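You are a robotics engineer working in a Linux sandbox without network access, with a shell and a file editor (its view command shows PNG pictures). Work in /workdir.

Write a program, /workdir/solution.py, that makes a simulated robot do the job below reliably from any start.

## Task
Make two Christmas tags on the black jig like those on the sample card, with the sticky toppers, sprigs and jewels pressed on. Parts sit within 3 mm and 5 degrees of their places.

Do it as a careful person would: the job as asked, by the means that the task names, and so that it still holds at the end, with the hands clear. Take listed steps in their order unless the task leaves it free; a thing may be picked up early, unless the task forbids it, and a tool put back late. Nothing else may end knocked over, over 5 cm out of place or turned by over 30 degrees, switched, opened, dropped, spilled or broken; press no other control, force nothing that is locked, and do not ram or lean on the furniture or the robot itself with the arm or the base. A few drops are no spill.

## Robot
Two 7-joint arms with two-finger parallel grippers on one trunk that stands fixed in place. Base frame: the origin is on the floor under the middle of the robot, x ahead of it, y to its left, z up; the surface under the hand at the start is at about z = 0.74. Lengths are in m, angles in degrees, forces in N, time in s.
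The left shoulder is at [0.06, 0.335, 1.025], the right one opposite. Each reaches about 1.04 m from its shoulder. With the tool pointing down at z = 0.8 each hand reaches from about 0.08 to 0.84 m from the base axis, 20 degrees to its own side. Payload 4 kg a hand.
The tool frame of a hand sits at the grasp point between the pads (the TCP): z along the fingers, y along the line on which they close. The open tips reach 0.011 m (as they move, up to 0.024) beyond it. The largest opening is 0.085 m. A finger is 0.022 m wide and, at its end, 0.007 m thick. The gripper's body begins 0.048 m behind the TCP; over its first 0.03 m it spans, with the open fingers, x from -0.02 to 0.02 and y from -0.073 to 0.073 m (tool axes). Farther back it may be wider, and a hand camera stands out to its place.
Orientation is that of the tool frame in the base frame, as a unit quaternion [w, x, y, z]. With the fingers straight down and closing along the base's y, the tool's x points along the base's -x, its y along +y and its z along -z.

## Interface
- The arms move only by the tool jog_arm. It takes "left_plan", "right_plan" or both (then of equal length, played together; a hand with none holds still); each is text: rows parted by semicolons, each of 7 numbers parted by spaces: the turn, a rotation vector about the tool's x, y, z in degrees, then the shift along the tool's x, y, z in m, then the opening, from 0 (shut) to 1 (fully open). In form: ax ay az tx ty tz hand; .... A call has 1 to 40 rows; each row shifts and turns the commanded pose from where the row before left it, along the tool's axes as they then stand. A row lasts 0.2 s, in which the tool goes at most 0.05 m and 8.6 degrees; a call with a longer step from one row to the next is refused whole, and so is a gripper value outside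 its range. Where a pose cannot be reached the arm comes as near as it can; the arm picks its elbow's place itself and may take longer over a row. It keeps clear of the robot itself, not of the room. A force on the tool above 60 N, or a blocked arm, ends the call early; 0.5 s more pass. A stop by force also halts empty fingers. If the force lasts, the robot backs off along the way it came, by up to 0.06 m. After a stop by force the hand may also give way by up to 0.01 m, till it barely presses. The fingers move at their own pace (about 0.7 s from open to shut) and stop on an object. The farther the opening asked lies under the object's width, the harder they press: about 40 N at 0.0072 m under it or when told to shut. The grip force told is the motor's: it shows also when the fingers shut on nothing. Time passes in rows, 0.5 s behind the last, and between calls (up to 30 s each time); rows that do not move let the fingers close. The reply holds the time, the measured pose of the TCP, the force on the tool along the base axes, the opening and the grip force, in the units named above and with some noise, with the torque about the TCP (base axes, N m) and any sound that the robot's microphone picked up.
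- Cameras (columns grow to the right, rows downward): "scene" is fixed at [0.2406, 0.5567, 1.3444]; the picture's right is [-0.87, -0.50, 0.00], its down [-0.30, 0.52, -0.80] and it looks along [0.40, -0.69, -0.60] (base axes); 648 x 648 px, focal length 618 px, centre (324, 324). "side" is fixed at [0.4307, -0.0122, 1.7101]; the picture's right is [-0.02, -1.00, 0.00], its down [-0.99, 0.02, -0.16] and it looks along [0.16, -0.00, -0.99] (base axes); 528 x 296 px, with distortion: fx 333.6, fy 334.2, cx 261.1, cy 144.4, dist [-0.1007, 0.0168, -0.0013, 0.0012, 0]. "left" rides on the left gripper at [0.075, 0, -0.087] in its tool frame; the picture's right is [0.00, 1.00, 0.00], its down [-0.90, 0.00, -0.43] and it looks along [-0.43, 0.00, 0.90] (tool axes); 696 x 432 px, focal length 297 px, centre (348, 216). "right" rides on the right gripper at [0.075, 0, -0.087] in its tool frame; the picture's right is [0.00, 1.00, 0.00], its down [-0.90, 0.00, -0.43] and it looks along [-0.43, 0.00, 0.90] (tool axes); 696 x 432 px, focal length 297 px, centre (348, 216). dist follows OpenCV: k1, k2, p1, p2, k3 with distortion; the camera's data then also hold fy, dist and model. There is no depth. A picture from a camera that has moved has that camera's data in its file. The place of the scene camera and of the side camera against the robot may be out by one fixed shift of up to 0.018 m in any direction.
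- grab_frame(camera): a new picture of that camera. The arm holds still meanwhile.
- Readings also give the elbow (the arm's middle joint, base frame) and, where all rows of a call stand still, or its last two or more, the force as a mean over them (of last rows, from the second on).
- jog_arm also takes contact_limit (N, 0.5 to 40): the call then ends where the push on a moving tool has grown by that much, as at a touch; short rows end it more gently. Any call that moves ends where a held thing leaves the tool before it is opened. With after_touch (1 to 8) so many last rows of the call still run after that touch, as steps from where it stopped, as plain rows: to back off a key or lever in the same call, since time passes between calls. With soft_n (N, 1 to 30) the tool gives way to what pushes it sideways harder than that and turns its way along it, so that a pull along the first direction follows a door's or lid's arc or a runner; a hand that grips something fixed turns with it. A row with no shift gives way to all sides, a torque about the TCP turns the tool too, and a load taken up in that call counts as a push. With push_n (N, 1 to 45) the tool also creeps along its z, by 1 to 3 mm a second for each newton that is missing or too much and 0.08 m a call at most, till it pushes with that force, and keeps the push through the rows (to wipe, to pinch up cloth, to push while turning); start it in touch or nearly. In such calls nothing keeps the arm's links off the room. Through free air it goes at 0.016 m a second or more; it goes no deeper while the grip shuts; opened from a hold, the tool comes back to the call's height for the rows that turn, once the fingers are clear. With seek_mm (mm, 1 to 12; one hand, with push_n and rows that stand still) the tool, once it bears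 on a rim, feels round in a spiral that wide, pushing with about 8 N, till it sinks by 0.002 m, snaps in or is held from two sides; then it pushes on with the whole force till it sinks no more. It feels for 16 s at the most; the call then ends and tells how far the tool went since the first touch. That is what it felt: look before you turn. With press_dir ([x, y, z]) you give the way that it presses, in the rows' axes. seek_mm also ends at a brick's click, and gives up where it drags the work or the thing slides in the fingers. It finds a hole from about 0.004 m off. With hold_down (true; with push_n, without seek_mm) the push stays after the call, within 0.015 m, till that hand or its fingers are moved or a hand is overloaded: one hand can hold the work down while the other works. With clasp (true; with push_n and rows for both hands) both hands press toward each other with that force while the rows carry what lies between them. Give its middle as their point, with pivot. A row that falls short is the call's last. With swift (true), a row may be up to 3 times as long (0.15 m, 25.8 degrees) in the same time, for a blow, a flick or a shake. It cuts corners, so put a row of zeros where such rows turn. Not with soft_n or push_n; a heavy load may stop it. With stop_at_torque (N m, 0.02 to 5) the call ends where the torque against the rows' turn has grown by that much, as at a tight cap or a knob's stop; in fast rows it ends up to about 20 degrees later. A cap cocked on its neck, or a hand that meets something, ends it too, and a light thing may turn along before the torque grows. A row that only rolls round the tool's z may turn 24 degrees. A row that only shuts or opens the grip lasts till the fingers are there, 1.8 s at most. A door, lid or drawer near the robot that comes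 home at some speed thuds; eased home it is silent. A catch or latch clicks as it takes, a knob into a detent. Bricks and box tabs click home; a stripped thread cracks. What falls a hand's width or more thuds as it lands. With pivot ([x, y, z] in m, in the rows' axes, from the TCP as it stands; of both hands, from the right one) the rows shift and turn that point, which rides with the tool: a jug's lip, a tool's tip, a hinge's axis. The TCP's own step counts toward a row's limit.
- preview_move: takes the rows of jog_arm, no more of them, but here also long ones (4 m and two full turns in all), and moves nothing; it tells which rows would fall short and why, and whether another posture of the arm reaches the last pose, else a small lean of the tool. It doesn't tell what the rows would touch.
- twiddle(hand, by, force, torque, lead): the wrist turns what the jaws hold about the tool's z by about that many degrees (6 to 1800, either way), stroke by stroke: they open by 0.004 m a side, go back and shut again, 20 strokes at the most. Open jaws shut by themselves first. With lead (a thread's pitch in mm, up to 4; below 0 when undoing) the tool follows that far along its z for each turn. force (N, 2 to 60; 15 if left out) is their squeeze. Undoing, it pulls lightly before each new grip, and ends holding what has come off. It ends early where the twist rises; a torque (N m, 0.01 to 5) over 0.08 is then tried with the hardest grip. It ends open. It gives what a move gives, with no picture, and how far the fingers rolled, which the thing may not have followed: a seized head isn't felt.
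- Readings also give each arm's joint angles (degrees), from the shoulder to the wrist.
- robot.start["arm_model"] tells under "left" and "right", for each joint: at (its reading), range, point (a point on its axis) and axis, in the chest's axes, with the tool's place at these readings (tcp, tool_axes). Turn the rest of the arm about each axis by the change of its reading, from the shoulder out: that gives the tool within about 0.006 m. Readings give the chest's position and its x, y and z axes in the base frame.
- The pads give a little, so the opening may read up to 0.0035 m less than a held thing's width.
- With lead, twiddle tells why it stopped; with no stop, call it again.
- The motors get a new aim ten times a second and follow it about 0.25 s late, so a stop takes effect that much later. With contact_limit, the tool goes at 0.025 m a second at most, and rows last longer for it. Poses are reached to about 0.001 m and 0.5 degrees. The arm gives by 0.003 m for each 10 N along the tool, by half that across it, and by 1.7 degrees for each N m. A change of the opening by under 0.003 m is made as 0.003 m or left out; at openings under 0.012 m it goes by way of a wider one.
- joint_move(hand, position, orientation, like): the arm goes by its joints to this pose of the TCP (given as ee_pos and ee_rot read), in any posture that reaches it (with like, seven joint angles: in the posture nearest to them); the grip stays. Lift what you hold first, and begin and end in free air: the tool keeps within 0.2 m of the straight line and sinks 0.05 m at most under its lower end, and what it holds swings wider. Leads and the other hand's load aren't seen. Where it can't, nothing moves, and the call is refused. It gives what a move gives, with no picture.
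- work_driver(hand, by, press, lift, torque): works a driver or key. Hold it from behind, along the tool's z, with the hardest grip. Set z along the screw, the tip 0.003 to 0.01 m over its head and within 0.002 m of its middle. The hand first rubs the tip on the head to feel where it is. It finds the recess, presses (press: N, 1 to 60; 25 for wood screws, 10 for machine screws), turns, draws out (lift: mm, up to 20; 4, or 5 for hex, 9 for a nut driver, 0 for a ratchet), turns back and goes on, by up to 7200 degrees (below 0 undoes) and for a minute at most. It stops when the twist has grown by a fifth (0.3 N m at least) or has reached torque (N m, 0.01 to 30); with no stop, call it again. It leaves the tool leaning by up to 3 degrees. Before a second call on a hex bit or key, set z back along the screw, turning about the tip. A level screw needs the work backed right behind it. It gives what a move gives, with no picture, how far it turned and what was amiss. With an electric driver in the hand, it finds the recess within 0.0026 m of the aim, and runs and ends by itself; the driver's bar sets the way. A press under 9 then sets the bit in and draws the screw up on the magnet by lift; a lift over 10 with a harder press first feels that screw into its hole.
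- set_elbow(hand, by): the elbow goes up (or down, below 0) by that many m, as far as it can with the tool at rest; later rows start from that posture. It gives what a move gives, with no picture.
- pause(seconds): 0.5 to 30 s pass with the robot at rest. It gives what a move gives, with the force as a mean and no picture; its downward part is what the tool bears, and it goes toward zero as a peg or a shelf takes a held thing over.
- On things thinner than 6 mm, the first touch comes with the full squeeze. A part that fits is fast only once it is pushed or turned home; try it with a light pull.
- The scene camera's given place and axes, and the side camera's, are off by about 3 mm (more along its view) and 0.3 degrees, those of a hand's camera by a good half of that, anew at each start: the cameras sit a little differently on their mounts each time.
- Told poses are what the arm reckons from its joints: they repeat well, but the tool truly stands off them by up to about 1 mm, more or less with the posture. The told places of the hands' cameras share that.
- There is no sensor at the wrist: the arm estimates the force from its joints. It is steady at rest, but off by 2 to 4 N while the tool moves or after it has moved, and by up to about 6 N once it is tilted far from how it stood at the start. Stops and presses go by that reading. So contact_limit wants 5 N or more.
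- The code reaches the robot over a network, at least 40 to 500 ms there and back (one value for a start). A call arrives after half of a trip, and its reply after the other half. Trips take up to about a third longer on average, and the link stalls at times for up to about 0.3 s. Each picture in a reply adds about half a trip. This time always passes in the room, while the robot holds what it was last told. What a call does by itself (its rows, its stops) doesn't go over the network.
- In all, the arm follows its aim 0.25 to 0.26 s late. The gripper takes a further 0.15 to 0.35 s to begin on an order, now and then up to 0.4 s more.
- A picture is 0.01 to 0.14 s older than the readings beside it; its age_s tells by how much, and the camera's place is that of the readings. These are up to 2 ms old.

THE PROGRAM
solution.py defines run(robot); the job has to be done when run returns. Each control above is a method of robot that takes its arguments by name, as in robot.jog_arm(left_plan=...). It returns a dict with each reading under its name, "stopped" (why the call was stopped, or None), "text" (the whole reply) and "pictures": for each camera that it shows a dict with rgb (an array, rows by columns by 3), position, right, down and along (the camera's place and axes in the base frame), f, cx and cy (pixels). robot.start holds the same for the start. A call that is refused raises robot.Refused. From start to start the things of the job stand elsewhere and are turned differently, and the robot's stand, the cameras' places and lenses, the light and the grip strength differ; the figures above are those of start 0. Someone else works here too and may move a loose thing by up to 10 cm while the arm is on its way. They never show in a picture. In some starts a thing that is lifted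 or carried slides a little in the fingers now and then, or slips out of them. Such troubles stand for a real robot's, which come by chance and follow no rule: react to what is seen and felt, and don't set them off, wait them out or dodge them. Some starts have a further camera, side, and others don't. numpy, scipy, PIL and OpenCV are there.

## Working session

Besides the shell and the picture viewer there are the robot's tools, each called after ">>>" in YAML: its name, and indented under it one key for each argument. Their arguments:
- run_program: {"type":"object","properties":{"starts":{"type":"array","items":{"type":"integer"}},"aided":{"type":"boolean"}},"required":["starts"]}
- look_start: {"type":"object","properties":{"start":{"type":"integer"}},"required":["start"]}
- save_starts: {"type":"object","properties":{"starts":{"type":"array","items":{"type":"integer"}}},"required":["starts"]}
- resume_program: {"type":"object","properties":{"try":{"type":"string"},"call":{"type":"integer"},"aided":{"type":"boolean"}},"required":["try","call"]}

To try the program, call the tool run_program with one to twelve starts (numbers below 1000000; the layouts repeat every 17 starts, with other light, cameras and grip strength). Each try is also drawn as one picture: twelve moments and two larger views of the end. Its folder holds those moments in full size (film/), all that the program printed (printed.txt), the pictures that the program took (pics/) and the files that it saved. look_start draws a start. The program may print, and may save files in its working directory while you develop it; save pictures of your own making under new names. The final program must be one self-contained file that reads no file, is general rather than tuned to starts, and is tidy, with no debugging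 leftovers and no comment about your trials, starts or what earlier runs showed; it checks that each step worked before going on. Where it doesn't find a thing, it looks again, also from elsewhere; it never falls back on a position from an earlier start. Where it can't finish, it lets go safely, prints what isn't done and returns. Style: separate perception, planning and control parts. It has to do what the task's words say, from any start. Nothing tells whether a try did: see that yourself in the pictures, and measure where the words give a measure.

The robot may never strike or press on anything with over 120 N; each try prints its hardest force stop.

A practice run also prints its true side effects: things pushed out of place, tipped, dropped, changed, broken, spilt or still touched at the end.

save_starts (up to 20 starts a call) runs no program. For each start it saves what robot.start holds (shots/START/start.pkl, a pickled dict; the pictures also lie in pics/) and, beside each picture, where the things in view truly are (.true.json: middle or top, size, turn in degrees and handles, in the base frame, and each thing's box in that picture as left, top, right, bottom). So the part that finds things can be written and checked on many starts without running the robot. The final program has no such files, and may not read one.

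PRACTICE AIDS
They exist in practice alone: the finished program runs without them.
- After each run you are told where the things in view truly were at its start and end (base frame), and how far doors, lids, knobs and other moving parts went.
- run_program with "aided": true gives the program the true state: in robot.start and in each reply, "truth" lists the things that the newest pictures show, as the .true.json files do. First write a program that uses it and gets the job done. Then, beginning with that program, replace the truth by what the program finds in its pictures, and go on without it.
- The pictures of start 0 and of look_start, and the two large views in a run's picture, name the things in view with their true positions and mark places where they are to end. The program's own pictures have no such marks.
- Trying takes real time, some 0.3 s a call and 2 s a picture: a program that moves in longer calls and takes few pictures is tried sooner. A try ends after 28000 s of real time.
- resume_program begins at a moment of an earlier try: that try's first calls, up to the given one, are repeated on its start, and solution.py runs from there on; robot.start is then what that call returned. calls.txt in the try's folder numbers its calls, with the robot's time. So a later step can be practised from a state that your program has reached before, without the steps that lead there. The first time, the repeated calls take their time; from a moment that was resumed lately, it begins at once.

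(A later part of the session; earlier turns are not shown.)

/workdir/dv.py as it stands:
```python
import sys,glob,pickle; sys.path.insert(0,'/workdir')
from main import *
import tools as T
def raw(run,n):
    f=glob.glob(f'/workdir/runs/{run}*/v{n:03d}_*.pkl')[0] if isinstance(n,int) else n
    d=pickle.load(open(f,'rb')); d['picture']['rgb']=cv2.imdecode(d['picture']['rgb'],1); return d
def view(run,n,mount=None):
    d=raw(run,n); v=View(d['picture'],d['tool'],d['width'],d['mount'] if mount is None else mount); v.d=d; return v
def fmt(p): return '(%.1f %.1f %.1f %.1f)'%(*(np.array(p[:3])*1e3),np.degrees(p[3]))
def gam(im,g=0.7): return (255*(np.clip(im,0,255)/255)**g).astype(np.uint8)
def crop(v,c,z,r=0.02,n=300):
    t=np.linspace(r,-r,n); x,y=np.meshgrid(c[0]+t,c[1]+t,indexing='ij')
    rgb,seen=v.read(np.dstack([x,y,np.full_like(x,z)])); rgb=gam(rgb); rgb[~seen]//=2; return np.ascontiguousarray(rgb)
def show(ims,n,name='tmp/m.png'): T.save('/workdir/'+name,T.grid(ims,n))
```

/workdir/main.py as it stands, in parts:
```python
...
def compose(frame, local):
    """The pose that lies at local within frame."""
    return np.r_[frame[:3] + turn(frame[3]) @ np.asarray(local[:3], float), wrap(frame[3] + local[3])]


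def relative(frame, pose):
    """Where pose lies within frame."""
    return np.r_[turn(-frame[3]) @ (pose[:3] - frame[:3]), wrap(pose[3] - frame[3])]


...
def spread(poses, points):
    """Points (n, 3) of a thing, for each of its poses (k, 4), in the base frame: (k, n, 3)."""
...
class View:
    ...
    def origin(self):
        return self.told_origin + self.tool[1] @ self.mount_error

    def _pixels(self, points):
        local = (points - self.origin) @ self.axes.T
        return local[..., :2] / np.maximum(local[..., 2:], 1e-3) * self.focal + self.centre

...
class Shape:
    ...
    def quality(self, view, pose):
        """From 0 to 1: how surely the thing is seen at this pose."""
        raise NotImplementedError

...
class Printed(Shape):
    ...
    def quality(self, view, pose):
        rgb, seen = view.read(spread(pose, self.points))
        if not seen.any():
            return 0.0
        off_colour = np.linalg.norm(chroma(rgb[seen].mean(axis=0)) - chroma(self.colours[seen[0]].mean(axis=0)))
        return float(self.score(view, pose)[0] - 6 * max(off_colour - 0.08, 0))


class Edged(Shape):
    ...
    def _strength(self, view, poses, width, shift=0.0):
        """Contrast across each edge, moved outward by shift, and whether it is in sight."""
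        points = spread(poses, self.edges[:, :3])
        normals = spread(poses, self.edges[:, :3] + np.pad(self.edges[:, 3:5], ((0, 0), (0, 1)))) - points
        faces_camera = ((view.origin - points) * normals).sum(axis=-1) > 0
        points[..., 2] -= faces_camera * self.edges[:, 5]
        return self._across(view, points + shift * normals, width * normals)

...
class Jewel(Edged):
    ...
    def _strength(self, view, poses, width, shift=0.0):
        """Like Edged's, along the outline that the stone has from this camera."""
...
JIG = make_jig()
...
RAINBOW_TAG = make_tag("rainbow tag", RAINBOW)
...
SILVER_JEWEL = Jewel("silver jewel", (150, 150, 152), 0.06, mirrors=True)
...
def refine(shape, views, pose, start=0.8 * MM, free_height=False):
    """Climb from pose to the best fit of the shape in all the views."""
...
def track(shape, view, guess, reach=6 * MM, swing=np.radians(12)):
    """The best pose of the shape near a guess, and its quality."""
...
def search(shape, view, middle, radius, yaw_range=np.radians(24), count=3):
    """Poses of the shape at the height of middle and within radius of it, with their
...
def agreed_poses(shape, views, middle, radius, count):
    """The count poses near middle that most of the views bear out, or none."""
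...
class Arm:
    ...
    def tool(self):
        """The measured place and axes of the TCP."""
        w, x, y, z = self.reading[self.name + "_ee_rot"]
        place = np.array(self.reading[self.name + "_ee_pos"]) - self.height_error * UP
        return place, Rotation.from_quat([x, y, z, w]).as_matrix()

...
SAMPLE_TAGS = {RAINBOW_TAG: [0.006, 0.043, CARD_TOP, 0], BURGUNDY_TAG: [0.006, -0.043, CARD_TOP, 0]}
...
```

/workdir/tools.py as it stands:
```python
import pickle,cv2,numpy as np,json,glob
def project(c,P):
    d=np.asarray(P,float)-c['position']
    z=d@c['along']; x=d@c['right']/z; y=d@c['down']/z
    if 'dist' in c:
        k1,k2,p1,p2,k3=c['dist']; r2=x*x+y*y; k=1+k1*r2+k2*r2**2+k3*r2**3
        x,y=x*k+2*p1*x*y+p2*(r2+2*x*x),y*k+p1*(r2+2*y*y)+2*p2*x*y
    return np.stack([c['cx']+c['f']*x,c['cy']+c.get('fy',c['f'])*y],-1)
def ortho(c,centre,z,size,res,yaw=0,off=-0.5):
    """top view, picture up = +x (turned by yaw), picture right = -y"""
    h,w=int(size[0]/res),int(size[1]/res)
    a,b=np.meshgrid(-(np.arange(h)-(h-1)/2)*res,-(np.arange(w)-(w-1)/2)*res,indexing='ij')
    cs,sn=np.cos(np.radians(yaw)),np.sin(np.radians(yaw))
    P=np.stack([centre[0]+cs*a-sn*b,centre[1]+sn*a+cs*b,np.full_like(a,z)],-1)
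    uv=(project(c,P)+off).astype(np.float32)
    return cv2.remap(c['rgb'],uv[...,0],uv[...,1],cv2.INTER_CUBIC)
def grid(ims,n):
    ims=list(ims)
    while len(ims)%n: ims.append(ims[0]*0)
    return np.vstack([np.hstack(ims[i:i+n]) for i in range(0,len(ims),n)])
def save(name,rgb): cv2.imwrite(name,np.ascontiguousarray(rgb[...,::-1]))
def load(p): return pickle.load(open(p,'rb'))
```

View /workdir/start0/pics/000_scene.png

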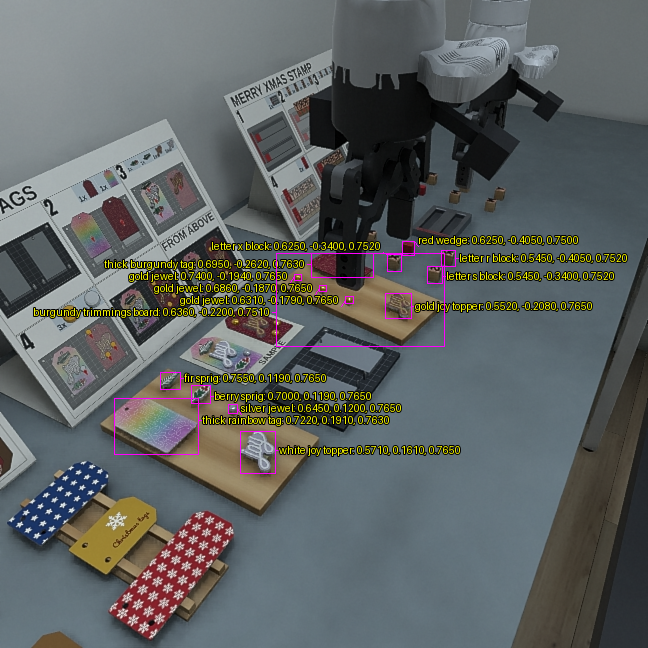

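```bash
cd /workdir && cat > tmp/c1.py <<'E'
from dv import *
ims=[]
for n in (3,4,7,8):
    v=view('008',n,np.zeros(3))
    g=np.array([.575,-.0245,.74,0])
    p0=track(JIG,v,g,reach=.012,swing=np.radians(3))[0]
    p=refine(JIG,[v],p0,free_height=True)
    print(n,fmt(p0),fmt(p),JIG.quality(v,p0),JIG.quality(v,p), v.d['width'], v.origin.round(3))
    im=cv2.resize(gam(v.d['picture']['rgb']),None,fx=2,fy=2,interpolation=cv2.INTER_CUBIC)
    pts=spread(p,JIG.edges[:,:3])[0]
    w=1.2*np.linalg.norm(v.origin-p[:3])/v.focal
    s,seen=JIG._strength(v,p,w)
    b=np.maximum(*(JIG._strength(v,p,w,sd*3*w)[0] for sd in (-1,1)))
    for q,ss,se,bb in zip(v._pixels(pts),s[0],seen[0],b[0]):
        cv2.circle(im,tuple(((q+.5)*2-.5).round().astype(int)),1,(0,255,0) if se and ss>bb and ss>.2 else (255,0,0) if se else (0,0,255),-1)
    ims.append(im[50:750,200:1200])
show(ims,2)
E
PYTHONPATH=. python3 tmp/c1.py
```

```text
Traceback (most recent call last):
  File "/workdir/tmp/c1.py", line 1, in <module>
    from dv import *
  File "/workdir/dv.py", line 2, in <module>
    from main import *
  File "/workdir/main.py", line 13, in <module>
    import cv2
ModuleNotFoundError: No module named 'cv2'
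```

View /workdir/tmp/m.png

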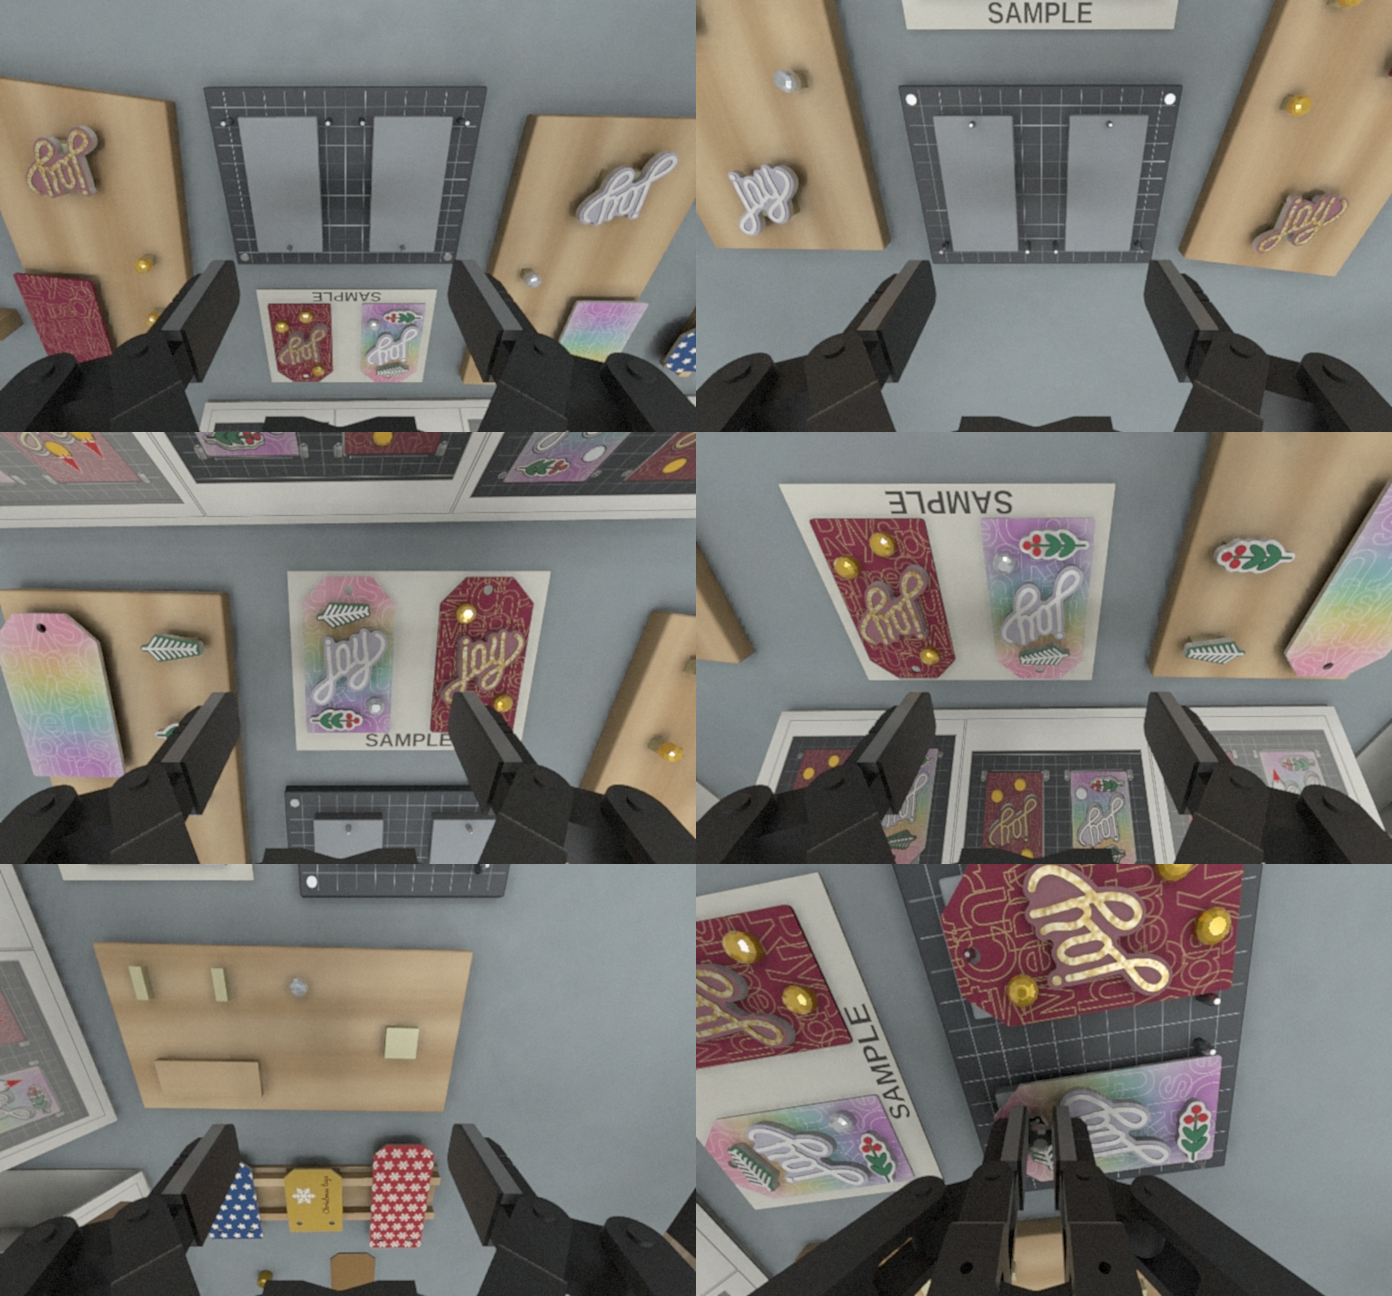

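```bash
cd /workdir && echo $PYTHONPATH; cat > py <<'E'
#!/bin/bash
cd /workdir; PYTHONPATH=$PYTHONPATH:/workdir exec python3 "$@"
E
chmod +x py; ./py tmp/c1.py
```

```text
3 (575.9 -22.6 740.0 -0.1) (575.7 -22.6 740.6 0.0) 0.9088888888888889 0.9488888888888889 0.0853 [ 0.501 -0.02   0.953]
4 (573.8 -27.2 740.0 -0.1) (574.1 -27.2 740.8 -0.1) 0.9712070874861573 0.9855875831485588 0.0853 [ 0.65  -0.022  0.953]
7 (576.5 -25.9 740.0 0.3) (574.5 -25.9 744.4 0.1) 0.592800899887514 0.9977452085682075 0.0805 [ 0.501 -0.024  0.954]
8 (574.6 -23.3 740.0 0.3) (575.6 -23.2 743.8 0.1) 0.6102449888641426 0.9564732142857143 0.0853 [ 0.648 -0.024  0.955]
```

View /workdir/tmp/m.png

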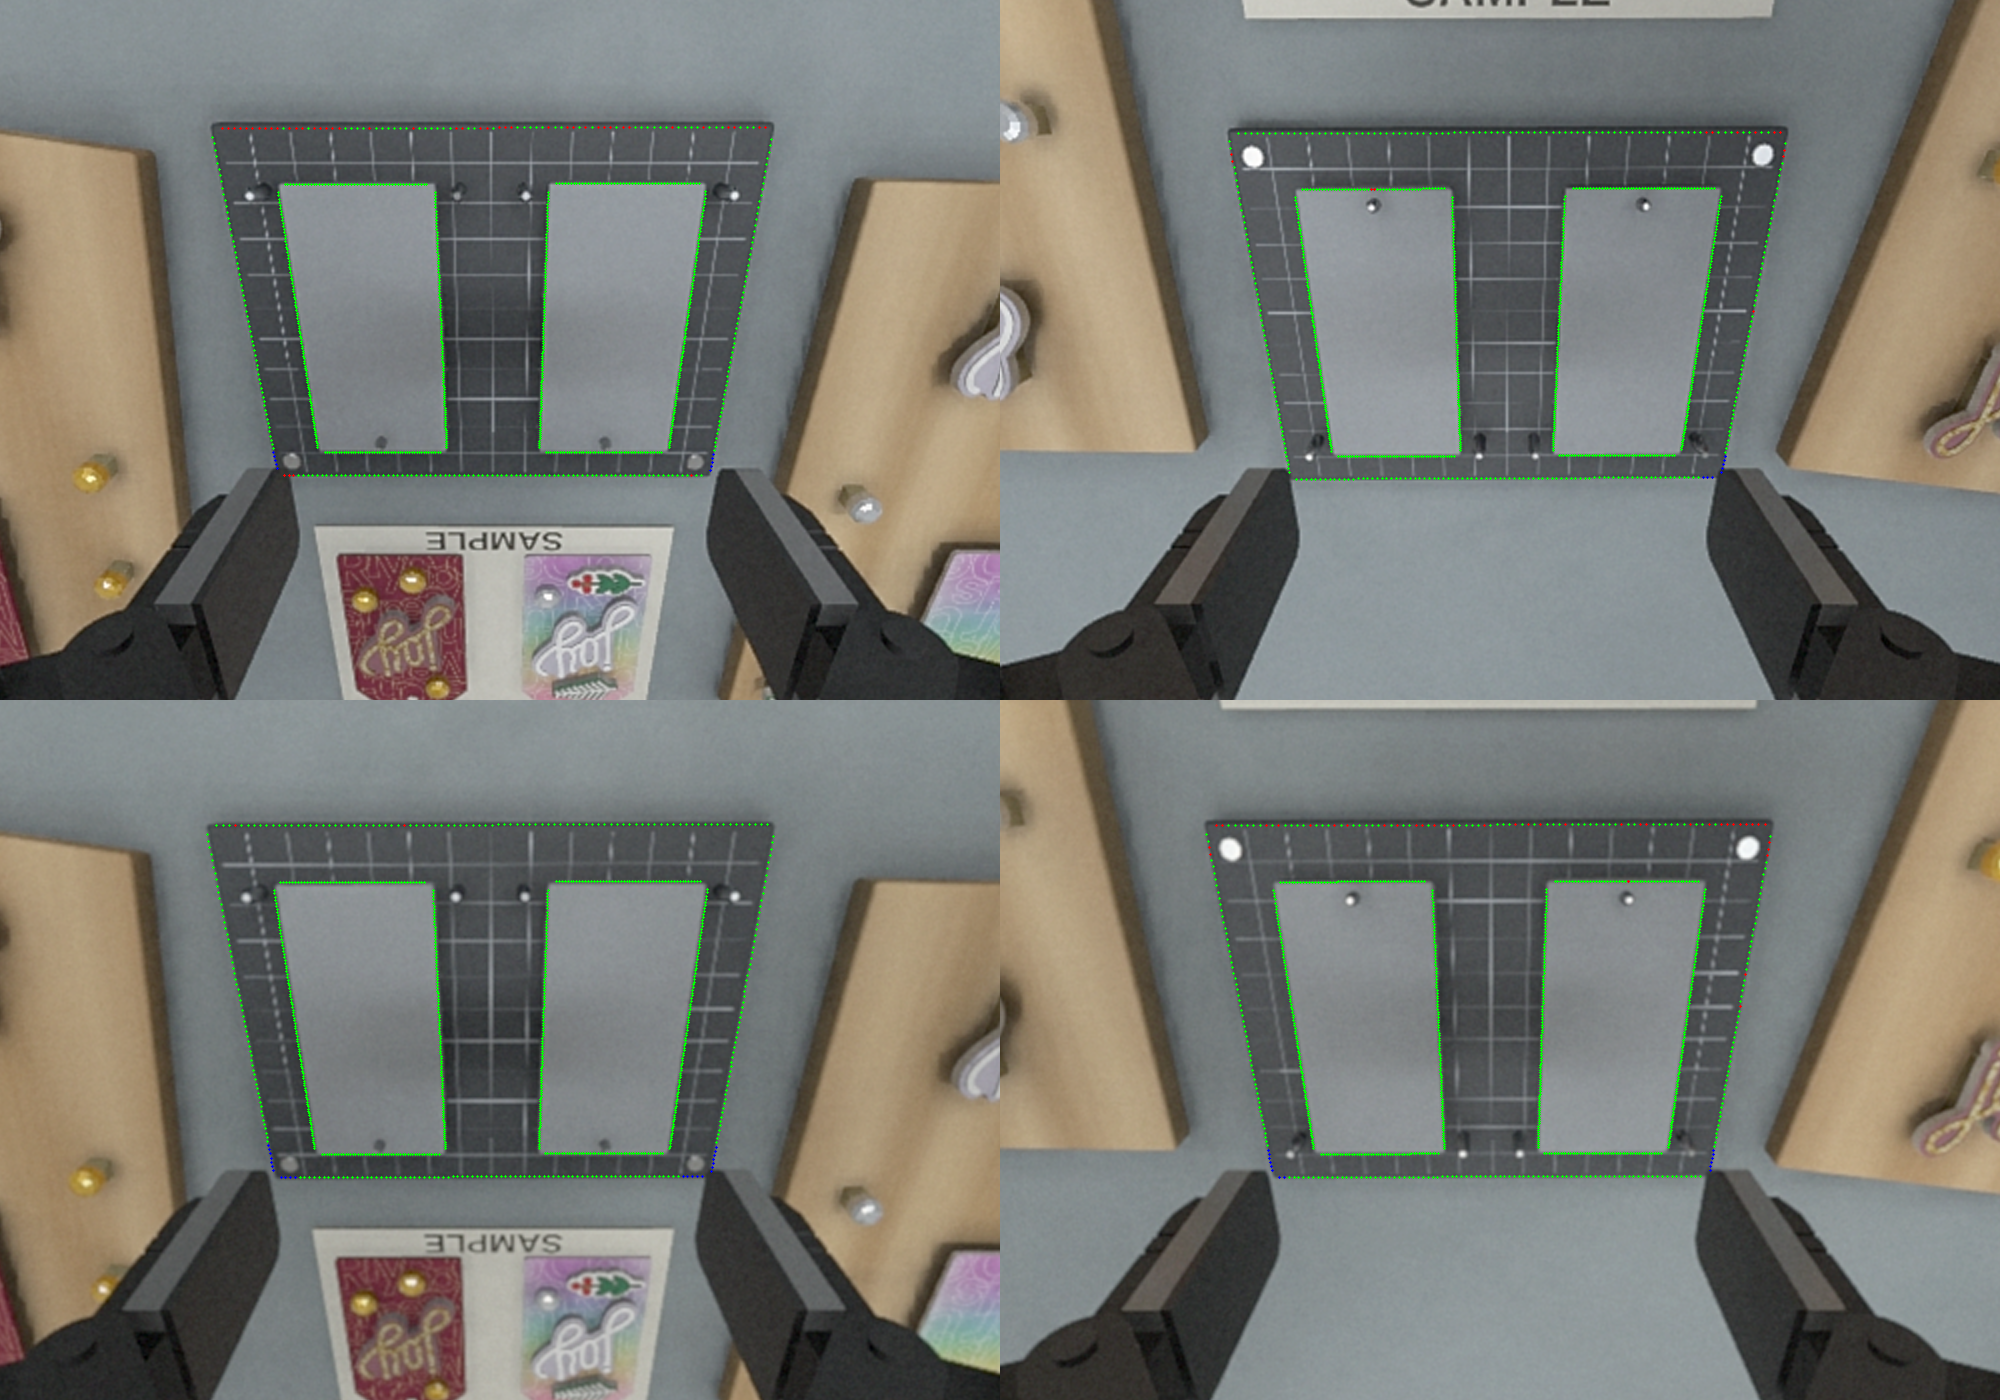

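```bash
cd /workdir && sed -n 60,140p runs/008_start0/printed.txt | cut -c1-230; cat > tmp/c2.py <<'E'
from dv import *
ims=[]
for n in (9,10,11,12):
    v=view('008',n); ims.append(crop(v,(.741,.018),.749,.06,500))
for n in (59,60,61,68):
    v=view('008',n); 
    c=(.645,.120) if n<61 else v.tool[0][:2]
    ims.append(crop(v,c,.767 if n<61 else v.tool[0][2]-.02,.025,500))
show(ims,4)
E
./py tmp/c2.py
```

```text
      tri (755.5 119.4 762.0 -1.2) q ['0.77', '0.83']
   approach v34 (755.5 119.5 762.0 -1.0) -> ('(755.4 119.3 762.0 -1.4)', 'grip', '(-1.6 0.0 24.5 0.0)', 'pitch 4 spin 0', 'off', '(0.0 0.0 0.0 0.0)') TRUE [0.755, 0.119] z0 0.762 yaw -1.0 tilt 0
   grasp True want 32.8 got 33.5 force 23.3 at (753.5 119.0 786.8 -1.4) j [10.7, 73.6, -31.0, 30.5, 31.9, 76.5, 154.9]
      track v35 fir sprig rel (-0.1 0.1 0.0 0.6) abs (606.4 22.3 768.5 8.9) q 0.72 TRUE [0.606, 0.022] z0 0.769 yaw 9.0 tilt 0
      track v36 fir sprig rel (-0.1 -0.3 0.0 -0.2) abs (607.4 22.4 760.3 7.7) q 0.77 TRUE [0.607, 0.022] z0 0.761 yaw 8.0 tilt 0
      track v37 rainbow tag rel (0.5 0.7 0.0 0.0) abs (575.5 19.2 756.0 0.1) q 0.98 TRUE [0.575, 0.019] z0 0.756 yaw 0.0 tilt 0
      track v37 fir sprig rel (0.6 -0.7 0.0 0.2) abs (606.8 21.9 758.0 8.2) q 0.87 TRUE [0.606, 0.021] z0 0.758 yaw 8.0 tilt 0
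fir sprig on the rainbow tag: it was not felt in its place
fir sprig on the rainbow tag: it was not felt in its place
      touch at 786.8 (to 784.0) (606.4 21.2 786.8 0.0) [1.3, 1.2, 2.0]
   push 18.7 N z 786.1
== white topper on the rainbow tag (571.2 19.1 758.0 -0.0) t 403.5 cpu 58
      tri (571.0 162.1 762.3 -1.2) q ['0.89', '0.67']
   approach v39 (571.0 162.3 762.0 -1.2) -> ('(571.1 162.0 762.0 -1.3)', 'grip', '(10.0 -4.1 22.9 0.0)', 'pitch 0 spin 0', 'off', '(0.0 0.0 0.0 0.0)') TRUE [0.571, 0.161] z0 0.762 yaw -1.0 tilt 0
   grasp True want 40.1 got 40.5 force 19.0 at (581.1 157.6 785.5 -1.3) j [0.0, 53.9, -33.9, 82.2, 33.5, 54.4, 138.6]
      track v40 white topper rel (-0.3 0.1 0.0 0.1) abs (570.9 18.7 768.5 0.3) q 0.52 TRUE [0.571, 0.018] z0 0.769 yaw 0.0 tilt 0
      track v41 white topper rel (0.4 -0.4 0.0 0.1) abs (570.8 19.2 760.7 -0.1) q 0.53 TRUE [0.57, 0.019] z0 0.761 yaw 0.0 tilt 0
      track v42 rainbow tag rel (1.0 0.6 0.0 0.1) abs (576.0 19.0 756.0 0.2) q 0.98 TRUE [0.575, 0.018] z0 0.756 yaw 0.0 tilt 0
      track v42 white topper rel (-0.5 0.1 0.0 -0.2) abs (571.2 19.1 758.0 -0.2) q 0.89 TRUE [0.571, 0.019] z0 0.758 yaw 0.0 tilt 0
white topper on the rainbow tag: it was not felt in its place
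white topper on the rainbow tag: it was not felt in its place
white topper on the rainbow tag: it was not felt in its place
white topper on the rainbow tag: it was not felt in its place
white topper on the rainbow tag: it was not felt in its place
white topper on the rainbow tag: it was not felt in its place
== gold jewel on the burgundy tag (606.5 -53.7 758.0 0.0) t 470.4 cpu 65
      tri (631.9 -179.6 760.8 -9.3) q ['0.98', '0.45']
   approach v44 (631.7 -179.5 762.0 -9.3) -> None TRUE [0.632, -0.178] z0 0.762 yaw -8.0 tilt 0
      tri (688.2 -188.4 756.3 -9.3) q ['0.91', '0.72']
   approach v45 (685.8 -186.6 762.0 -9.3) -> ('(688.2 -188.4 756.3 -9.3)', 'grip', '(1.9 -0.6 24.7 -18.0)', 'pitch 0 spin 0', 'off', '(0.0 0.0 0.0 0.0)') TRUE [0.686, -0.186] z0 0.762 yaw -8.0 tilt 0
   grasp True want 11.9 got 11.6 force 18.3 at (690.1 -189.1 780.7 -27.0) j [0.1, 64.5, -32.7, 56.0, 32.1, 67.0, 123.8]
      track v46 gold jewel rel (1.1 0.1 0.0 0.0) abs (606.8 -53.9 769.0 0.3) q 0.72 TRUE [0.603, -0.053] z0 0.775 yaw 1.0 tilt 0
      track v47 gold jewel rel (-0.6 0.1 0.0 0.0) abs (605.9 -53.8 760.3 -0.2) q 0.66 TRUE [0.603, -0.053] z0 0.766 yaw 1.0 tilt 0
      touch at 782.4 (to 779.4) (607.4 -54.1 782.4 -17.7) [1.7, -1.3, 1.1]
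      track v48 burgundy tag rel (-0.9 -0.6 0.0 0.2) abs (574.3 -68.1 756.0 0.3) q 0.94 TRUE [0.574, -0.068] z0 0.756 yaw 0.0 tilt 0
      track v48 gold jewel rel (-2.1 1.2 0.0 0.0) abs (603.1 -52.6 758.0 0.3) q 0.86 TRUE [0.603, -0.053] z0 0.758 yaw -5.0 tilt 0
      touch at 788.4 (to 785.5) (603.6 -52.6 788.4 0.3) [1.4, -2.6, 1.2]
   push 17.8 N z 788.0
== gold jewel on the burgundy tag (545.4 -85.5 758.0 0.3) t 537.1 cpu 78
      tri (631.6 -179.8 760.8 -9.3) q ['1.00', '0.59']
   approach v50 (631.5 -179.6 762.0 -9.3) -> ('(631.0 -179.9 762.0 -9.3)', 'grip', '(0.0 -0.0 24.7 18.0)', 'pitch 0 spin 0', 'off', '(0.0 0.0 0.0 0.0)') TRUE [0.631, -0.179] z0 0.762 yaw -8.0 tilt 0
   grasp True want 11.9 got 11.6 force 16.9 at (631.1 -179.8 787.1 8.6) j [-3.8, 59.6, -39.4, 71.6, 38.3, 61.9, 149.3]
      track v51 gold jewel rel (0.2 0.1 0.0 0.0) abs (544.6 -85.5 768.2 0.1) q 0.46 TRUE [0.545, -0.085] z0 0.768 yaw 1.0 tilt 0
      track v52 gold jewel rel (-0.3 -0.6 0.0 0.0) abs (545.1 -85.7 760.9 0.7) q 0.57 TRUE [0.545, -0.085] z0 0.761 yaw 2.0 tilt 0
      touch at 783.1 (to 780.1) (545.1 -85.3 783.1 18.5) [2.2, -1.7, 1.3]
      track v53 burgundy tag rel (-1.1 -1.2 0.0 0.0) abs (574.0 -68.7 756.0 0.1) q 0.94 TRUE [0.574, -0.068] z0 0.756 yaw 0.0 tilt 0
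      track v53 gold jewel rel (0.7 0.4 0.0 0.0) abs (545.8 -85.7 758.0 0.1) q 0.84 TRUE [0.545, -0.085] z0 0.758 yaw 2.0 tilt 0
gold jewel on the burgundy tag: it was not felt in its place
      touch at 788.4 (to 785.5) (545.5 -85.9 788.4 -0.3) [1.2, -0.9, -0.3]
   push 17.2 N z 787.9
== gold jewel on the burgundy tag (533.2 -62.7 758.0 0.1) t 586.8 cpu 85
      tri (741.7 -195.7 759.3 -9.3) q ['0.81', '0.69']
   approach v55 (740.0 -195.2 762.0 -9.3) -> ('(741.7 -195.7 759.3 -9.3)', 'grip', '(0.0 -0.0 24.7 9.0)', 'pitch 0 spin 0', 'off', '(0.0 0.0 0.0 0.0)') TRUE [0.74, -0.195] z0 0.762 yaw -8.0 tilt 0
   grasp True want 11.9 got 11.9 force 20.0 at (741.6 -195.7 783.1 -0.1) j [3.0, 72.2, -33.3, 35.8, 32.6, 77.6, 157.7]
      track v56 gold jewel rel (0.1 -0.1 0.0 0.0) abs (532.2 -63.6 768.9 0.2) q 0.74 TRUE [0.531, -0.064] z0 0.772 yaw 3.0 tilt 1
      track v57 gold jewel rel (0.4 0.1 0.0 0.0) abs (533.7 -62.8 760.4 0.2) q 0.74 TRUE [0.532, -0.063] z0 0.763 yaw 3.0 tilt 1
      touch at 782.3 (to 778.8) (532.7 -62.7 782.3 9.4) [1.4, -2.1, -0.1]
      track v58 burgundy tag rel (-1.3 -0.3 0.0 0.2) abs (573.9 -67.8 756.0 0.3) q 0.96 TRUE [0.574, -0.068] z0 0.756 yaw 0.0 tilt 0
      track v58 gold jewel rel (-1.1 -1.0 0.0 0.0) abs (531.9 -62.9 758.0 0.3) q 0.97 TRUE [0.532, -0.063] z0 0.758 yaw 3.0 tilt 0
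gold jewel on the burgundy tag: it was not felt in its place
gold jewel on the burgundy tag: it was not felt in its place
      touch at 788.4 (to 785.5) (532.1 -62.4 788.4 -0.1) [1.4, -3.0, 1.0]
   push 18.0 N z 787.9
== silver jewel on the rainbow tag (608.1 12.0 758.0 0.2) t 650.8 cpu 92
      tri (645.3 121.1 761.0 -1.3) q ['1.00', '0.97']
   approach v60 (645.1 120.9 762.0 -1.3) -> ('(645.1 120.4 762.0 -1.3)', 'grip', '(-1.0 -5.9 24.7 81.0)', 'pitch 0 spin 0', 'off', '(0.7 -0.1 0.0 0.0)') TRUE [0.645, 0.12] z0 0.762 yaw -1.0 tilt 0
   grasp True want 11.9 got 11.6 force 19.8 at (644.2 114.5 786.4 79.7) j [12.1, 58.8, -18.0, 62.4, 17.1, 61.8, 70.2]
      track v61 silver jewel rel (1.0 -6.4 0.0 0.0) abs (607.8 3.8 768.8 -0.2) q 0.62 TRUE [0.606, 0.01] z0 0.769 yaw 0.0 tilt 0
      touch at 787.2 (to 779.4) (606.8 12.6 787.2 81.2) [-2.8, -0.5, -1.5]
      touch at 787.4 (to 779.4) (606.6 12.0 787.4 80.9) [-2.5, -0.6, -0.1]
      touch at 786.9 (to 779.4) (608.6 12.1 786.9 81.4) [-1.8, -1.6, 1.2]
      touch at 787.4 (to 779.4) (606.7 13.3 787.4 81.4) [-3.9, -0.8, 1.4]
      touch at 787.3 (to 779.4) (606.8 10.4 787.3 81.1) [-3.9, -0.4, 1.4]
silver jewel on the rainbow tag: it would not go down in its place
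      touch at 787.5 (to 764.2) (606.8 11.2 787.5 81.1) [-3.6, -0.7, 1.1]
      tri (606.8 16.0 765.6 -1.3) q ['0.67', '0.69']
   approach v63 (607.1 17.3 762.0 -1.3) -> ('(606.8 16.0 765.6 -1.3)', 'grip', '(4.2 -4.2 24.7 135.0)', 'pitch 0 spin 0', 'off', '(-0.5 -0.5 0.0 0.0)') TRUE [0.607, 0.017] z0 0.763 yaw 1.0 tilt 0
      STOP t=750.3 stopped in row 1 (left hand): the held thing left the tool; the commanded pose is now the measured one
   grasp False want 11.8 got 6.5 force 0.1 at (611.5 11.1 793.0 133.6) j [27.4, 58.4, -5.8, 59.2, 5.5, 62.5, 13.4]
silver jewel on the rainbow tag: the fingers did not close on it
      tri (606.4 16.0 764.5 -1.3) q ['0.56', '0.58']
```

View /workdir/tmp/m.png

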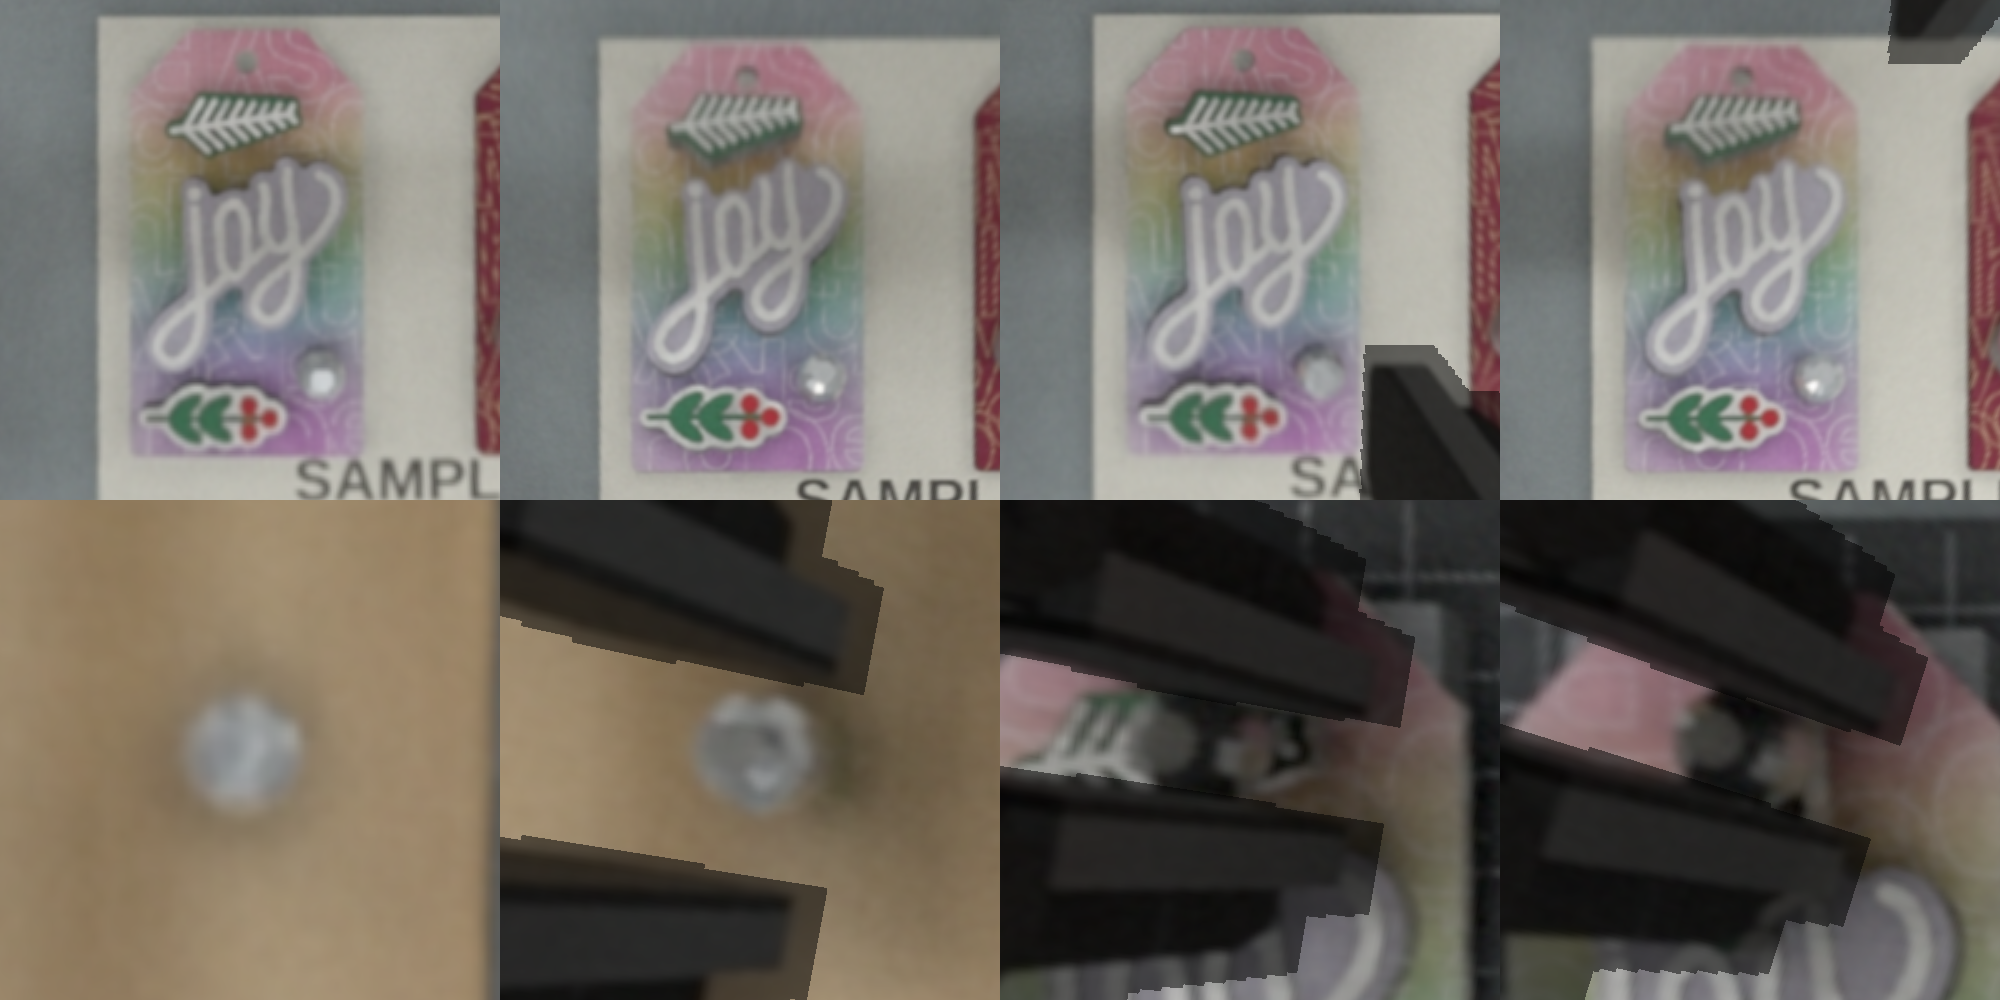

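```bash
cd /workdir && cat > tmp/c3.py <<'E'
from dv import *
ims=[]
for n in (44,46,47,50,51,52,56,57,60,61,68,67):
    d=raw('008',n); im=gam(d['picture']['rgb'],0.6)[215:315,298:398]
    ims.append(cv2.resize(im,None,fx=5,fy=5,interpolation=cv2.INTER_CUBIC))
show(ims,4)
E
./py tmp/c3.py; ls runs/00[4-7]*/ | head -80 | tr '\n' ' '
```

```text
runs/004_start11/: berry_0.pkl berry_0.png berry_180.pkl berry_180.png berry_270.pkl berry_270.png berry_90.pkl berry_90.png btag_0.pkl btag_0.png btag_180.pkl btag_180.png btag_270.pkl btag_270.png btag_90.pkl btag_90.png calls.txt film film.png fing_00.pkl fing_00.png fing_12.pkl fing_12.png fing_22.pkl fing_22.png fing_35.pkl fing_35.png fing_50.pkl fing_50.png fing_58.pkl fing_58.png fing_70.pkl fing_70.png fing_85.pkl fing_85.png fir_180.pkl fir_180.png fir_90.pkl fir_90.png gj_0.pkl gj_0.png gj_180.pkl gj_180.png gj_270.pkl gj_270.png gj_90.pkl gj_90.png gtop_0.pkl gtop_0.png gtop_180.pkl gtop_180.png gtop_270.pkl gtop_270.png gtop_90.pkl gtop_90.png jig_0.pkl jig_0.png jig_180.pkl jig_180.png jig_270.pkl jig_270.png jig_90.pkl jig_90.png pics printed.txt rtag_180.pkl rtag_180.png rtag_90.pkl rtag_90.png sb_0.pkl sb_0.png sb_180.pkl sb_180.png sb_270.pkl sb_270.png sb_90.pkl sb_90.png solution.py sr_180.pkl 
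```

View /workdir/tmp/m.png

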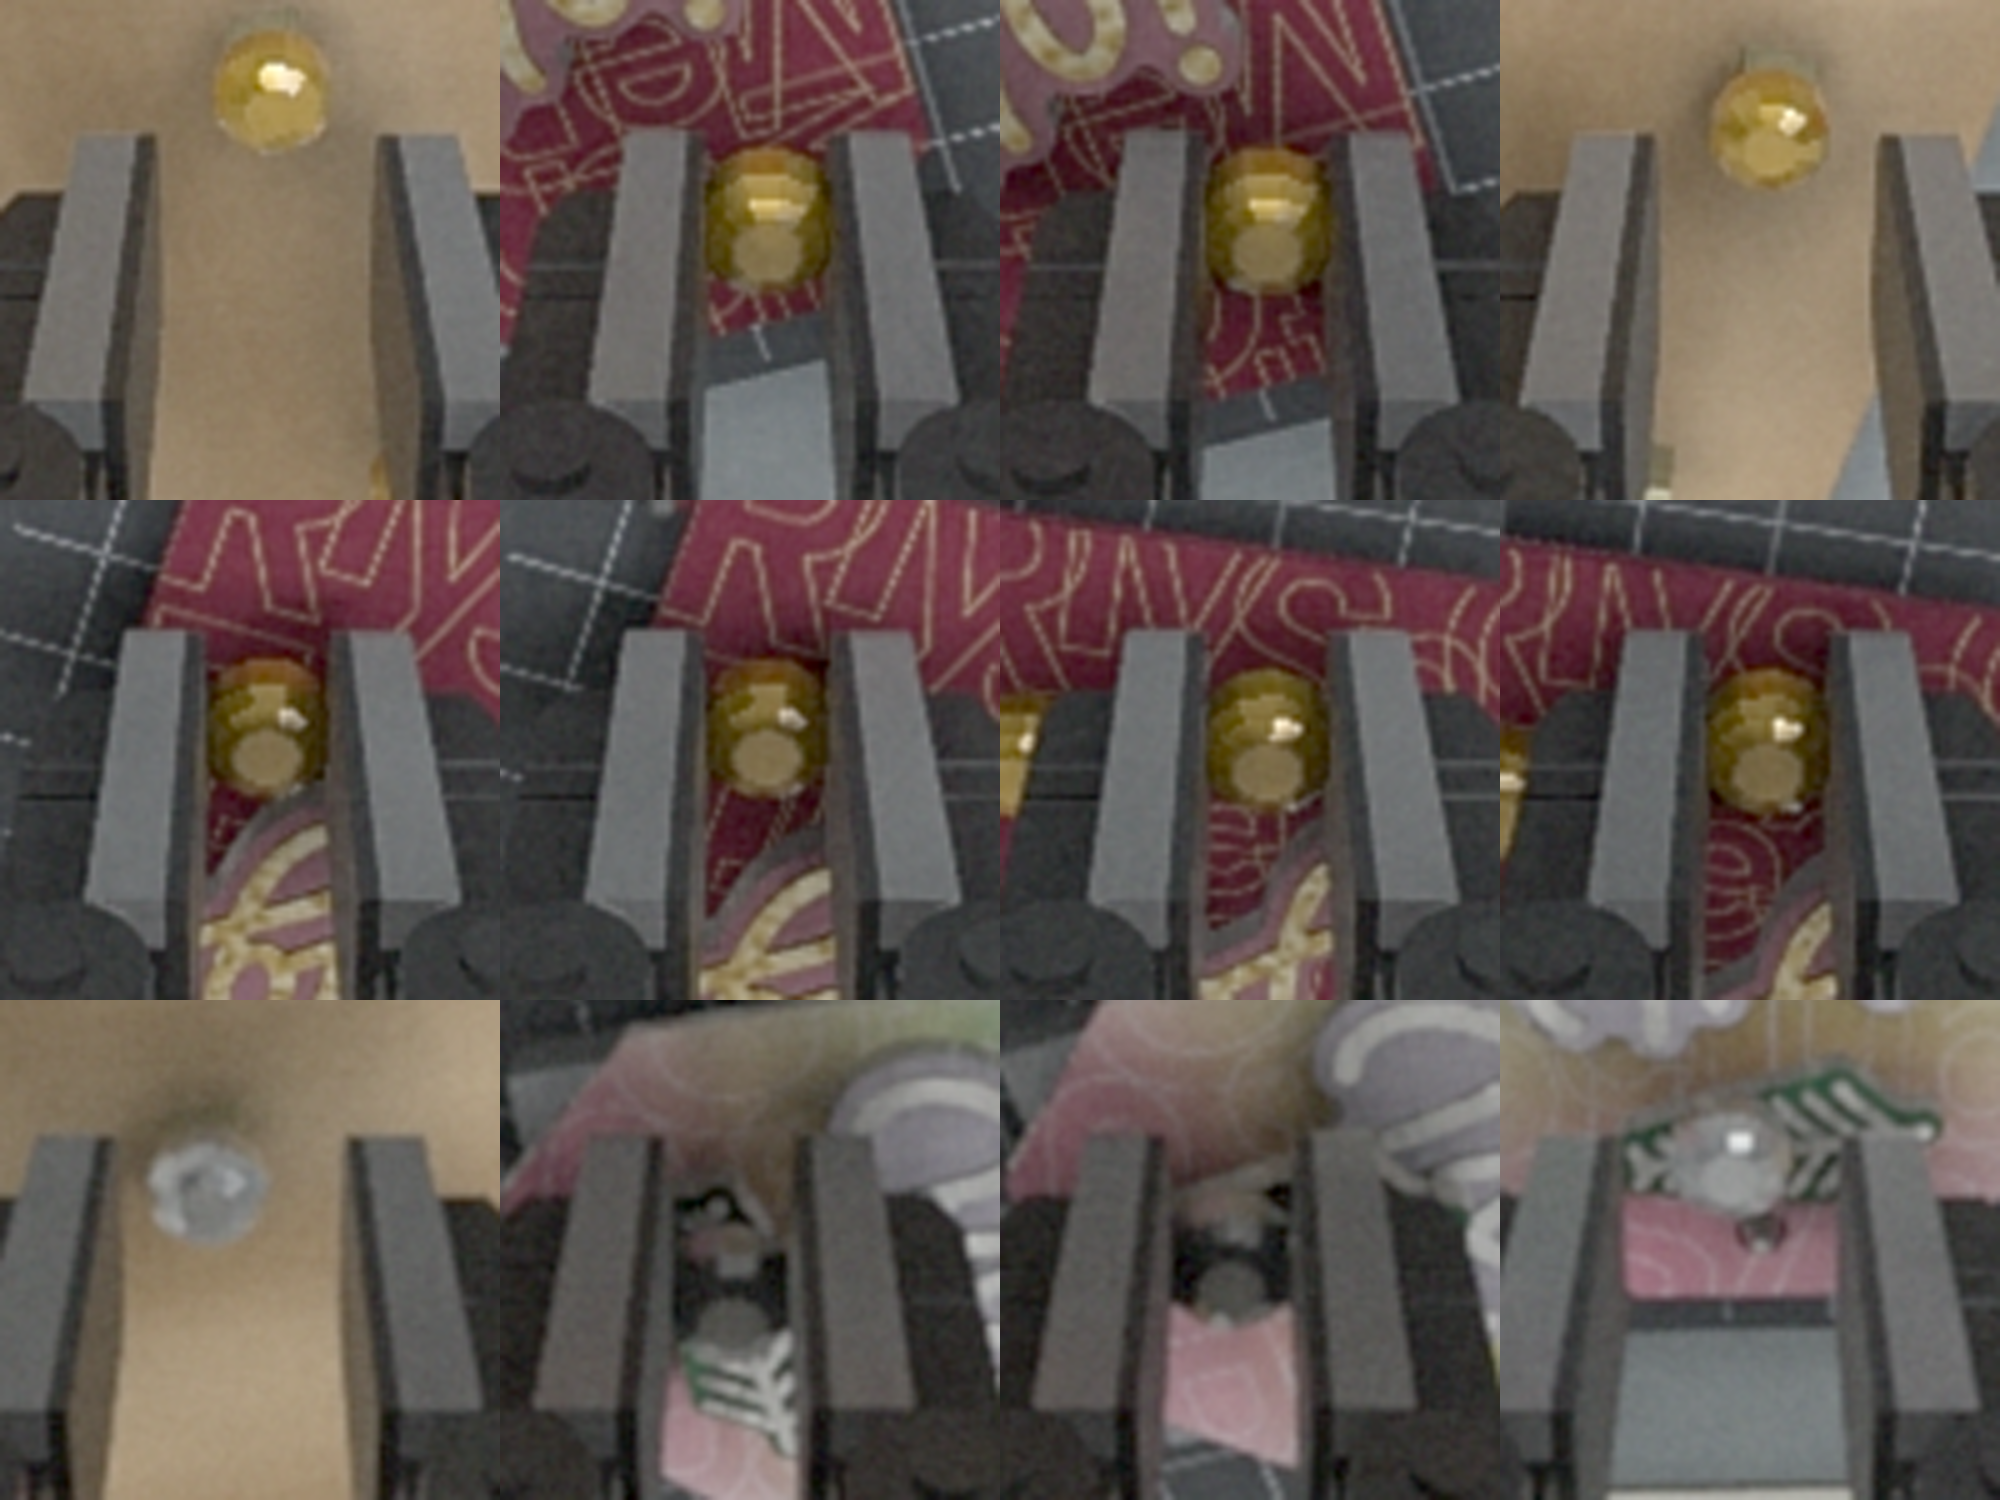

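```bash
cd /workdir && cat > tmp/c4.py <<'E'
from dv import *
V=[view('008',n) for n in (9,10,11,12)]
card=np.array([.7364,-.023,.74,0])
tag=agreed_poses(RAINBOW_TAG,V,compose(card,SAMPLE_TAGS[RAINBOW_TAG]),.02,1)[0]
print(fmt(tag))
for v in V:
    print([ (fmt(relative(tag,p)),round(q,2)) for p,q in search(SILVER_JEWEL,v,tag+[0,0,.002,0],.05,count=10)][:6])
    p,q=track(SILVER_JEWEL,v,compose(tag,[-.031,-.018,.002,0])); print('   true',fmt(relative(tag,p)),q)
p=refine(SILVER_JEWEL,V,compose(tag,[-.031,-.018,.002,0])); print(fmt(relative(tag,p)),[SILVER_JEWEL.quality(v,p) for v in V])
E
./py tmp/c4.py; ls shots | tr '\n' ' '
```

```text
(741.5 18.6 742.0 0.1)
[('(-31.7 -17.8 2.0 0.0)', 0.59), ('(31.4 -5.4 2.0 0.0)', 0.48), ('(28.5 9.2 2.0 0.0)', 0.48), ('(-14.8 -5.7 2.0 0.0)', 0.44), ('(-42.2 7.4 2.0 0.0)', np.float64(0.44)), ('(-42.2 7.4 2.0 0.0)', np.float64(0.44))]
   true (-31.7 -17.9 2.0 0.0) 0.578125
[('(32.2 -7.2 2.0 0.0)', 0.7), ('(31.5 9.0 2.0 0.0)', 0.55), ('(-14.8 -5.2 2.0 0.0)', 0.52), ('(-30.8 -18.2 2.0 0.0)', 0.39), ('(-42.7 5.6 2.0 0.0)', np.float64(0.37)), ('(12.5 10.3 2.0 0.0)', 0.34)]
   true (-30.8 -18.1 2.0 0.0) 0.375
[('(-31.4 -18.2 2.0 0.0)', 0.61), ('(30.5 1.1 2.0 0.0)', 0.56), ('(29.5 8.5 2.0 0.0)', 0.53), ('(31.6 -6.0 2.0 0.0)', 0.42), ('(-38.9 7.1 2.0 0.0)', np.float64(0.39)), ('(-31.7 8.8 2.0 0.0)', 0.36)]
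   true (-31.4 -18.2 2.0 0.0) 0.625
[('(31.9 -7.2 2.0 0.0)', 0.69), ('(31.3 9.0 2.0 0.0)', 0.55), ('(-31.1 -17.9 2.0 0.0)', 0.5), ('(-42.9 1.8 2.0 0.0)', 0.48), ('(-37.7 1.8 2.0 0.0)', 0.45), ('(-43.0 5.4 2.0 0.0)', 0.45)]
   true (-31.1 -17.8 2.0 0.0) 0.53125
(-31.2 -17.9 2.0 0.0) [0.546875, 0.359375, 0.609375, 0.453125]
0 1 10 11 12 13 14 15 16 2 3 4 5 6 7 8 9 
```

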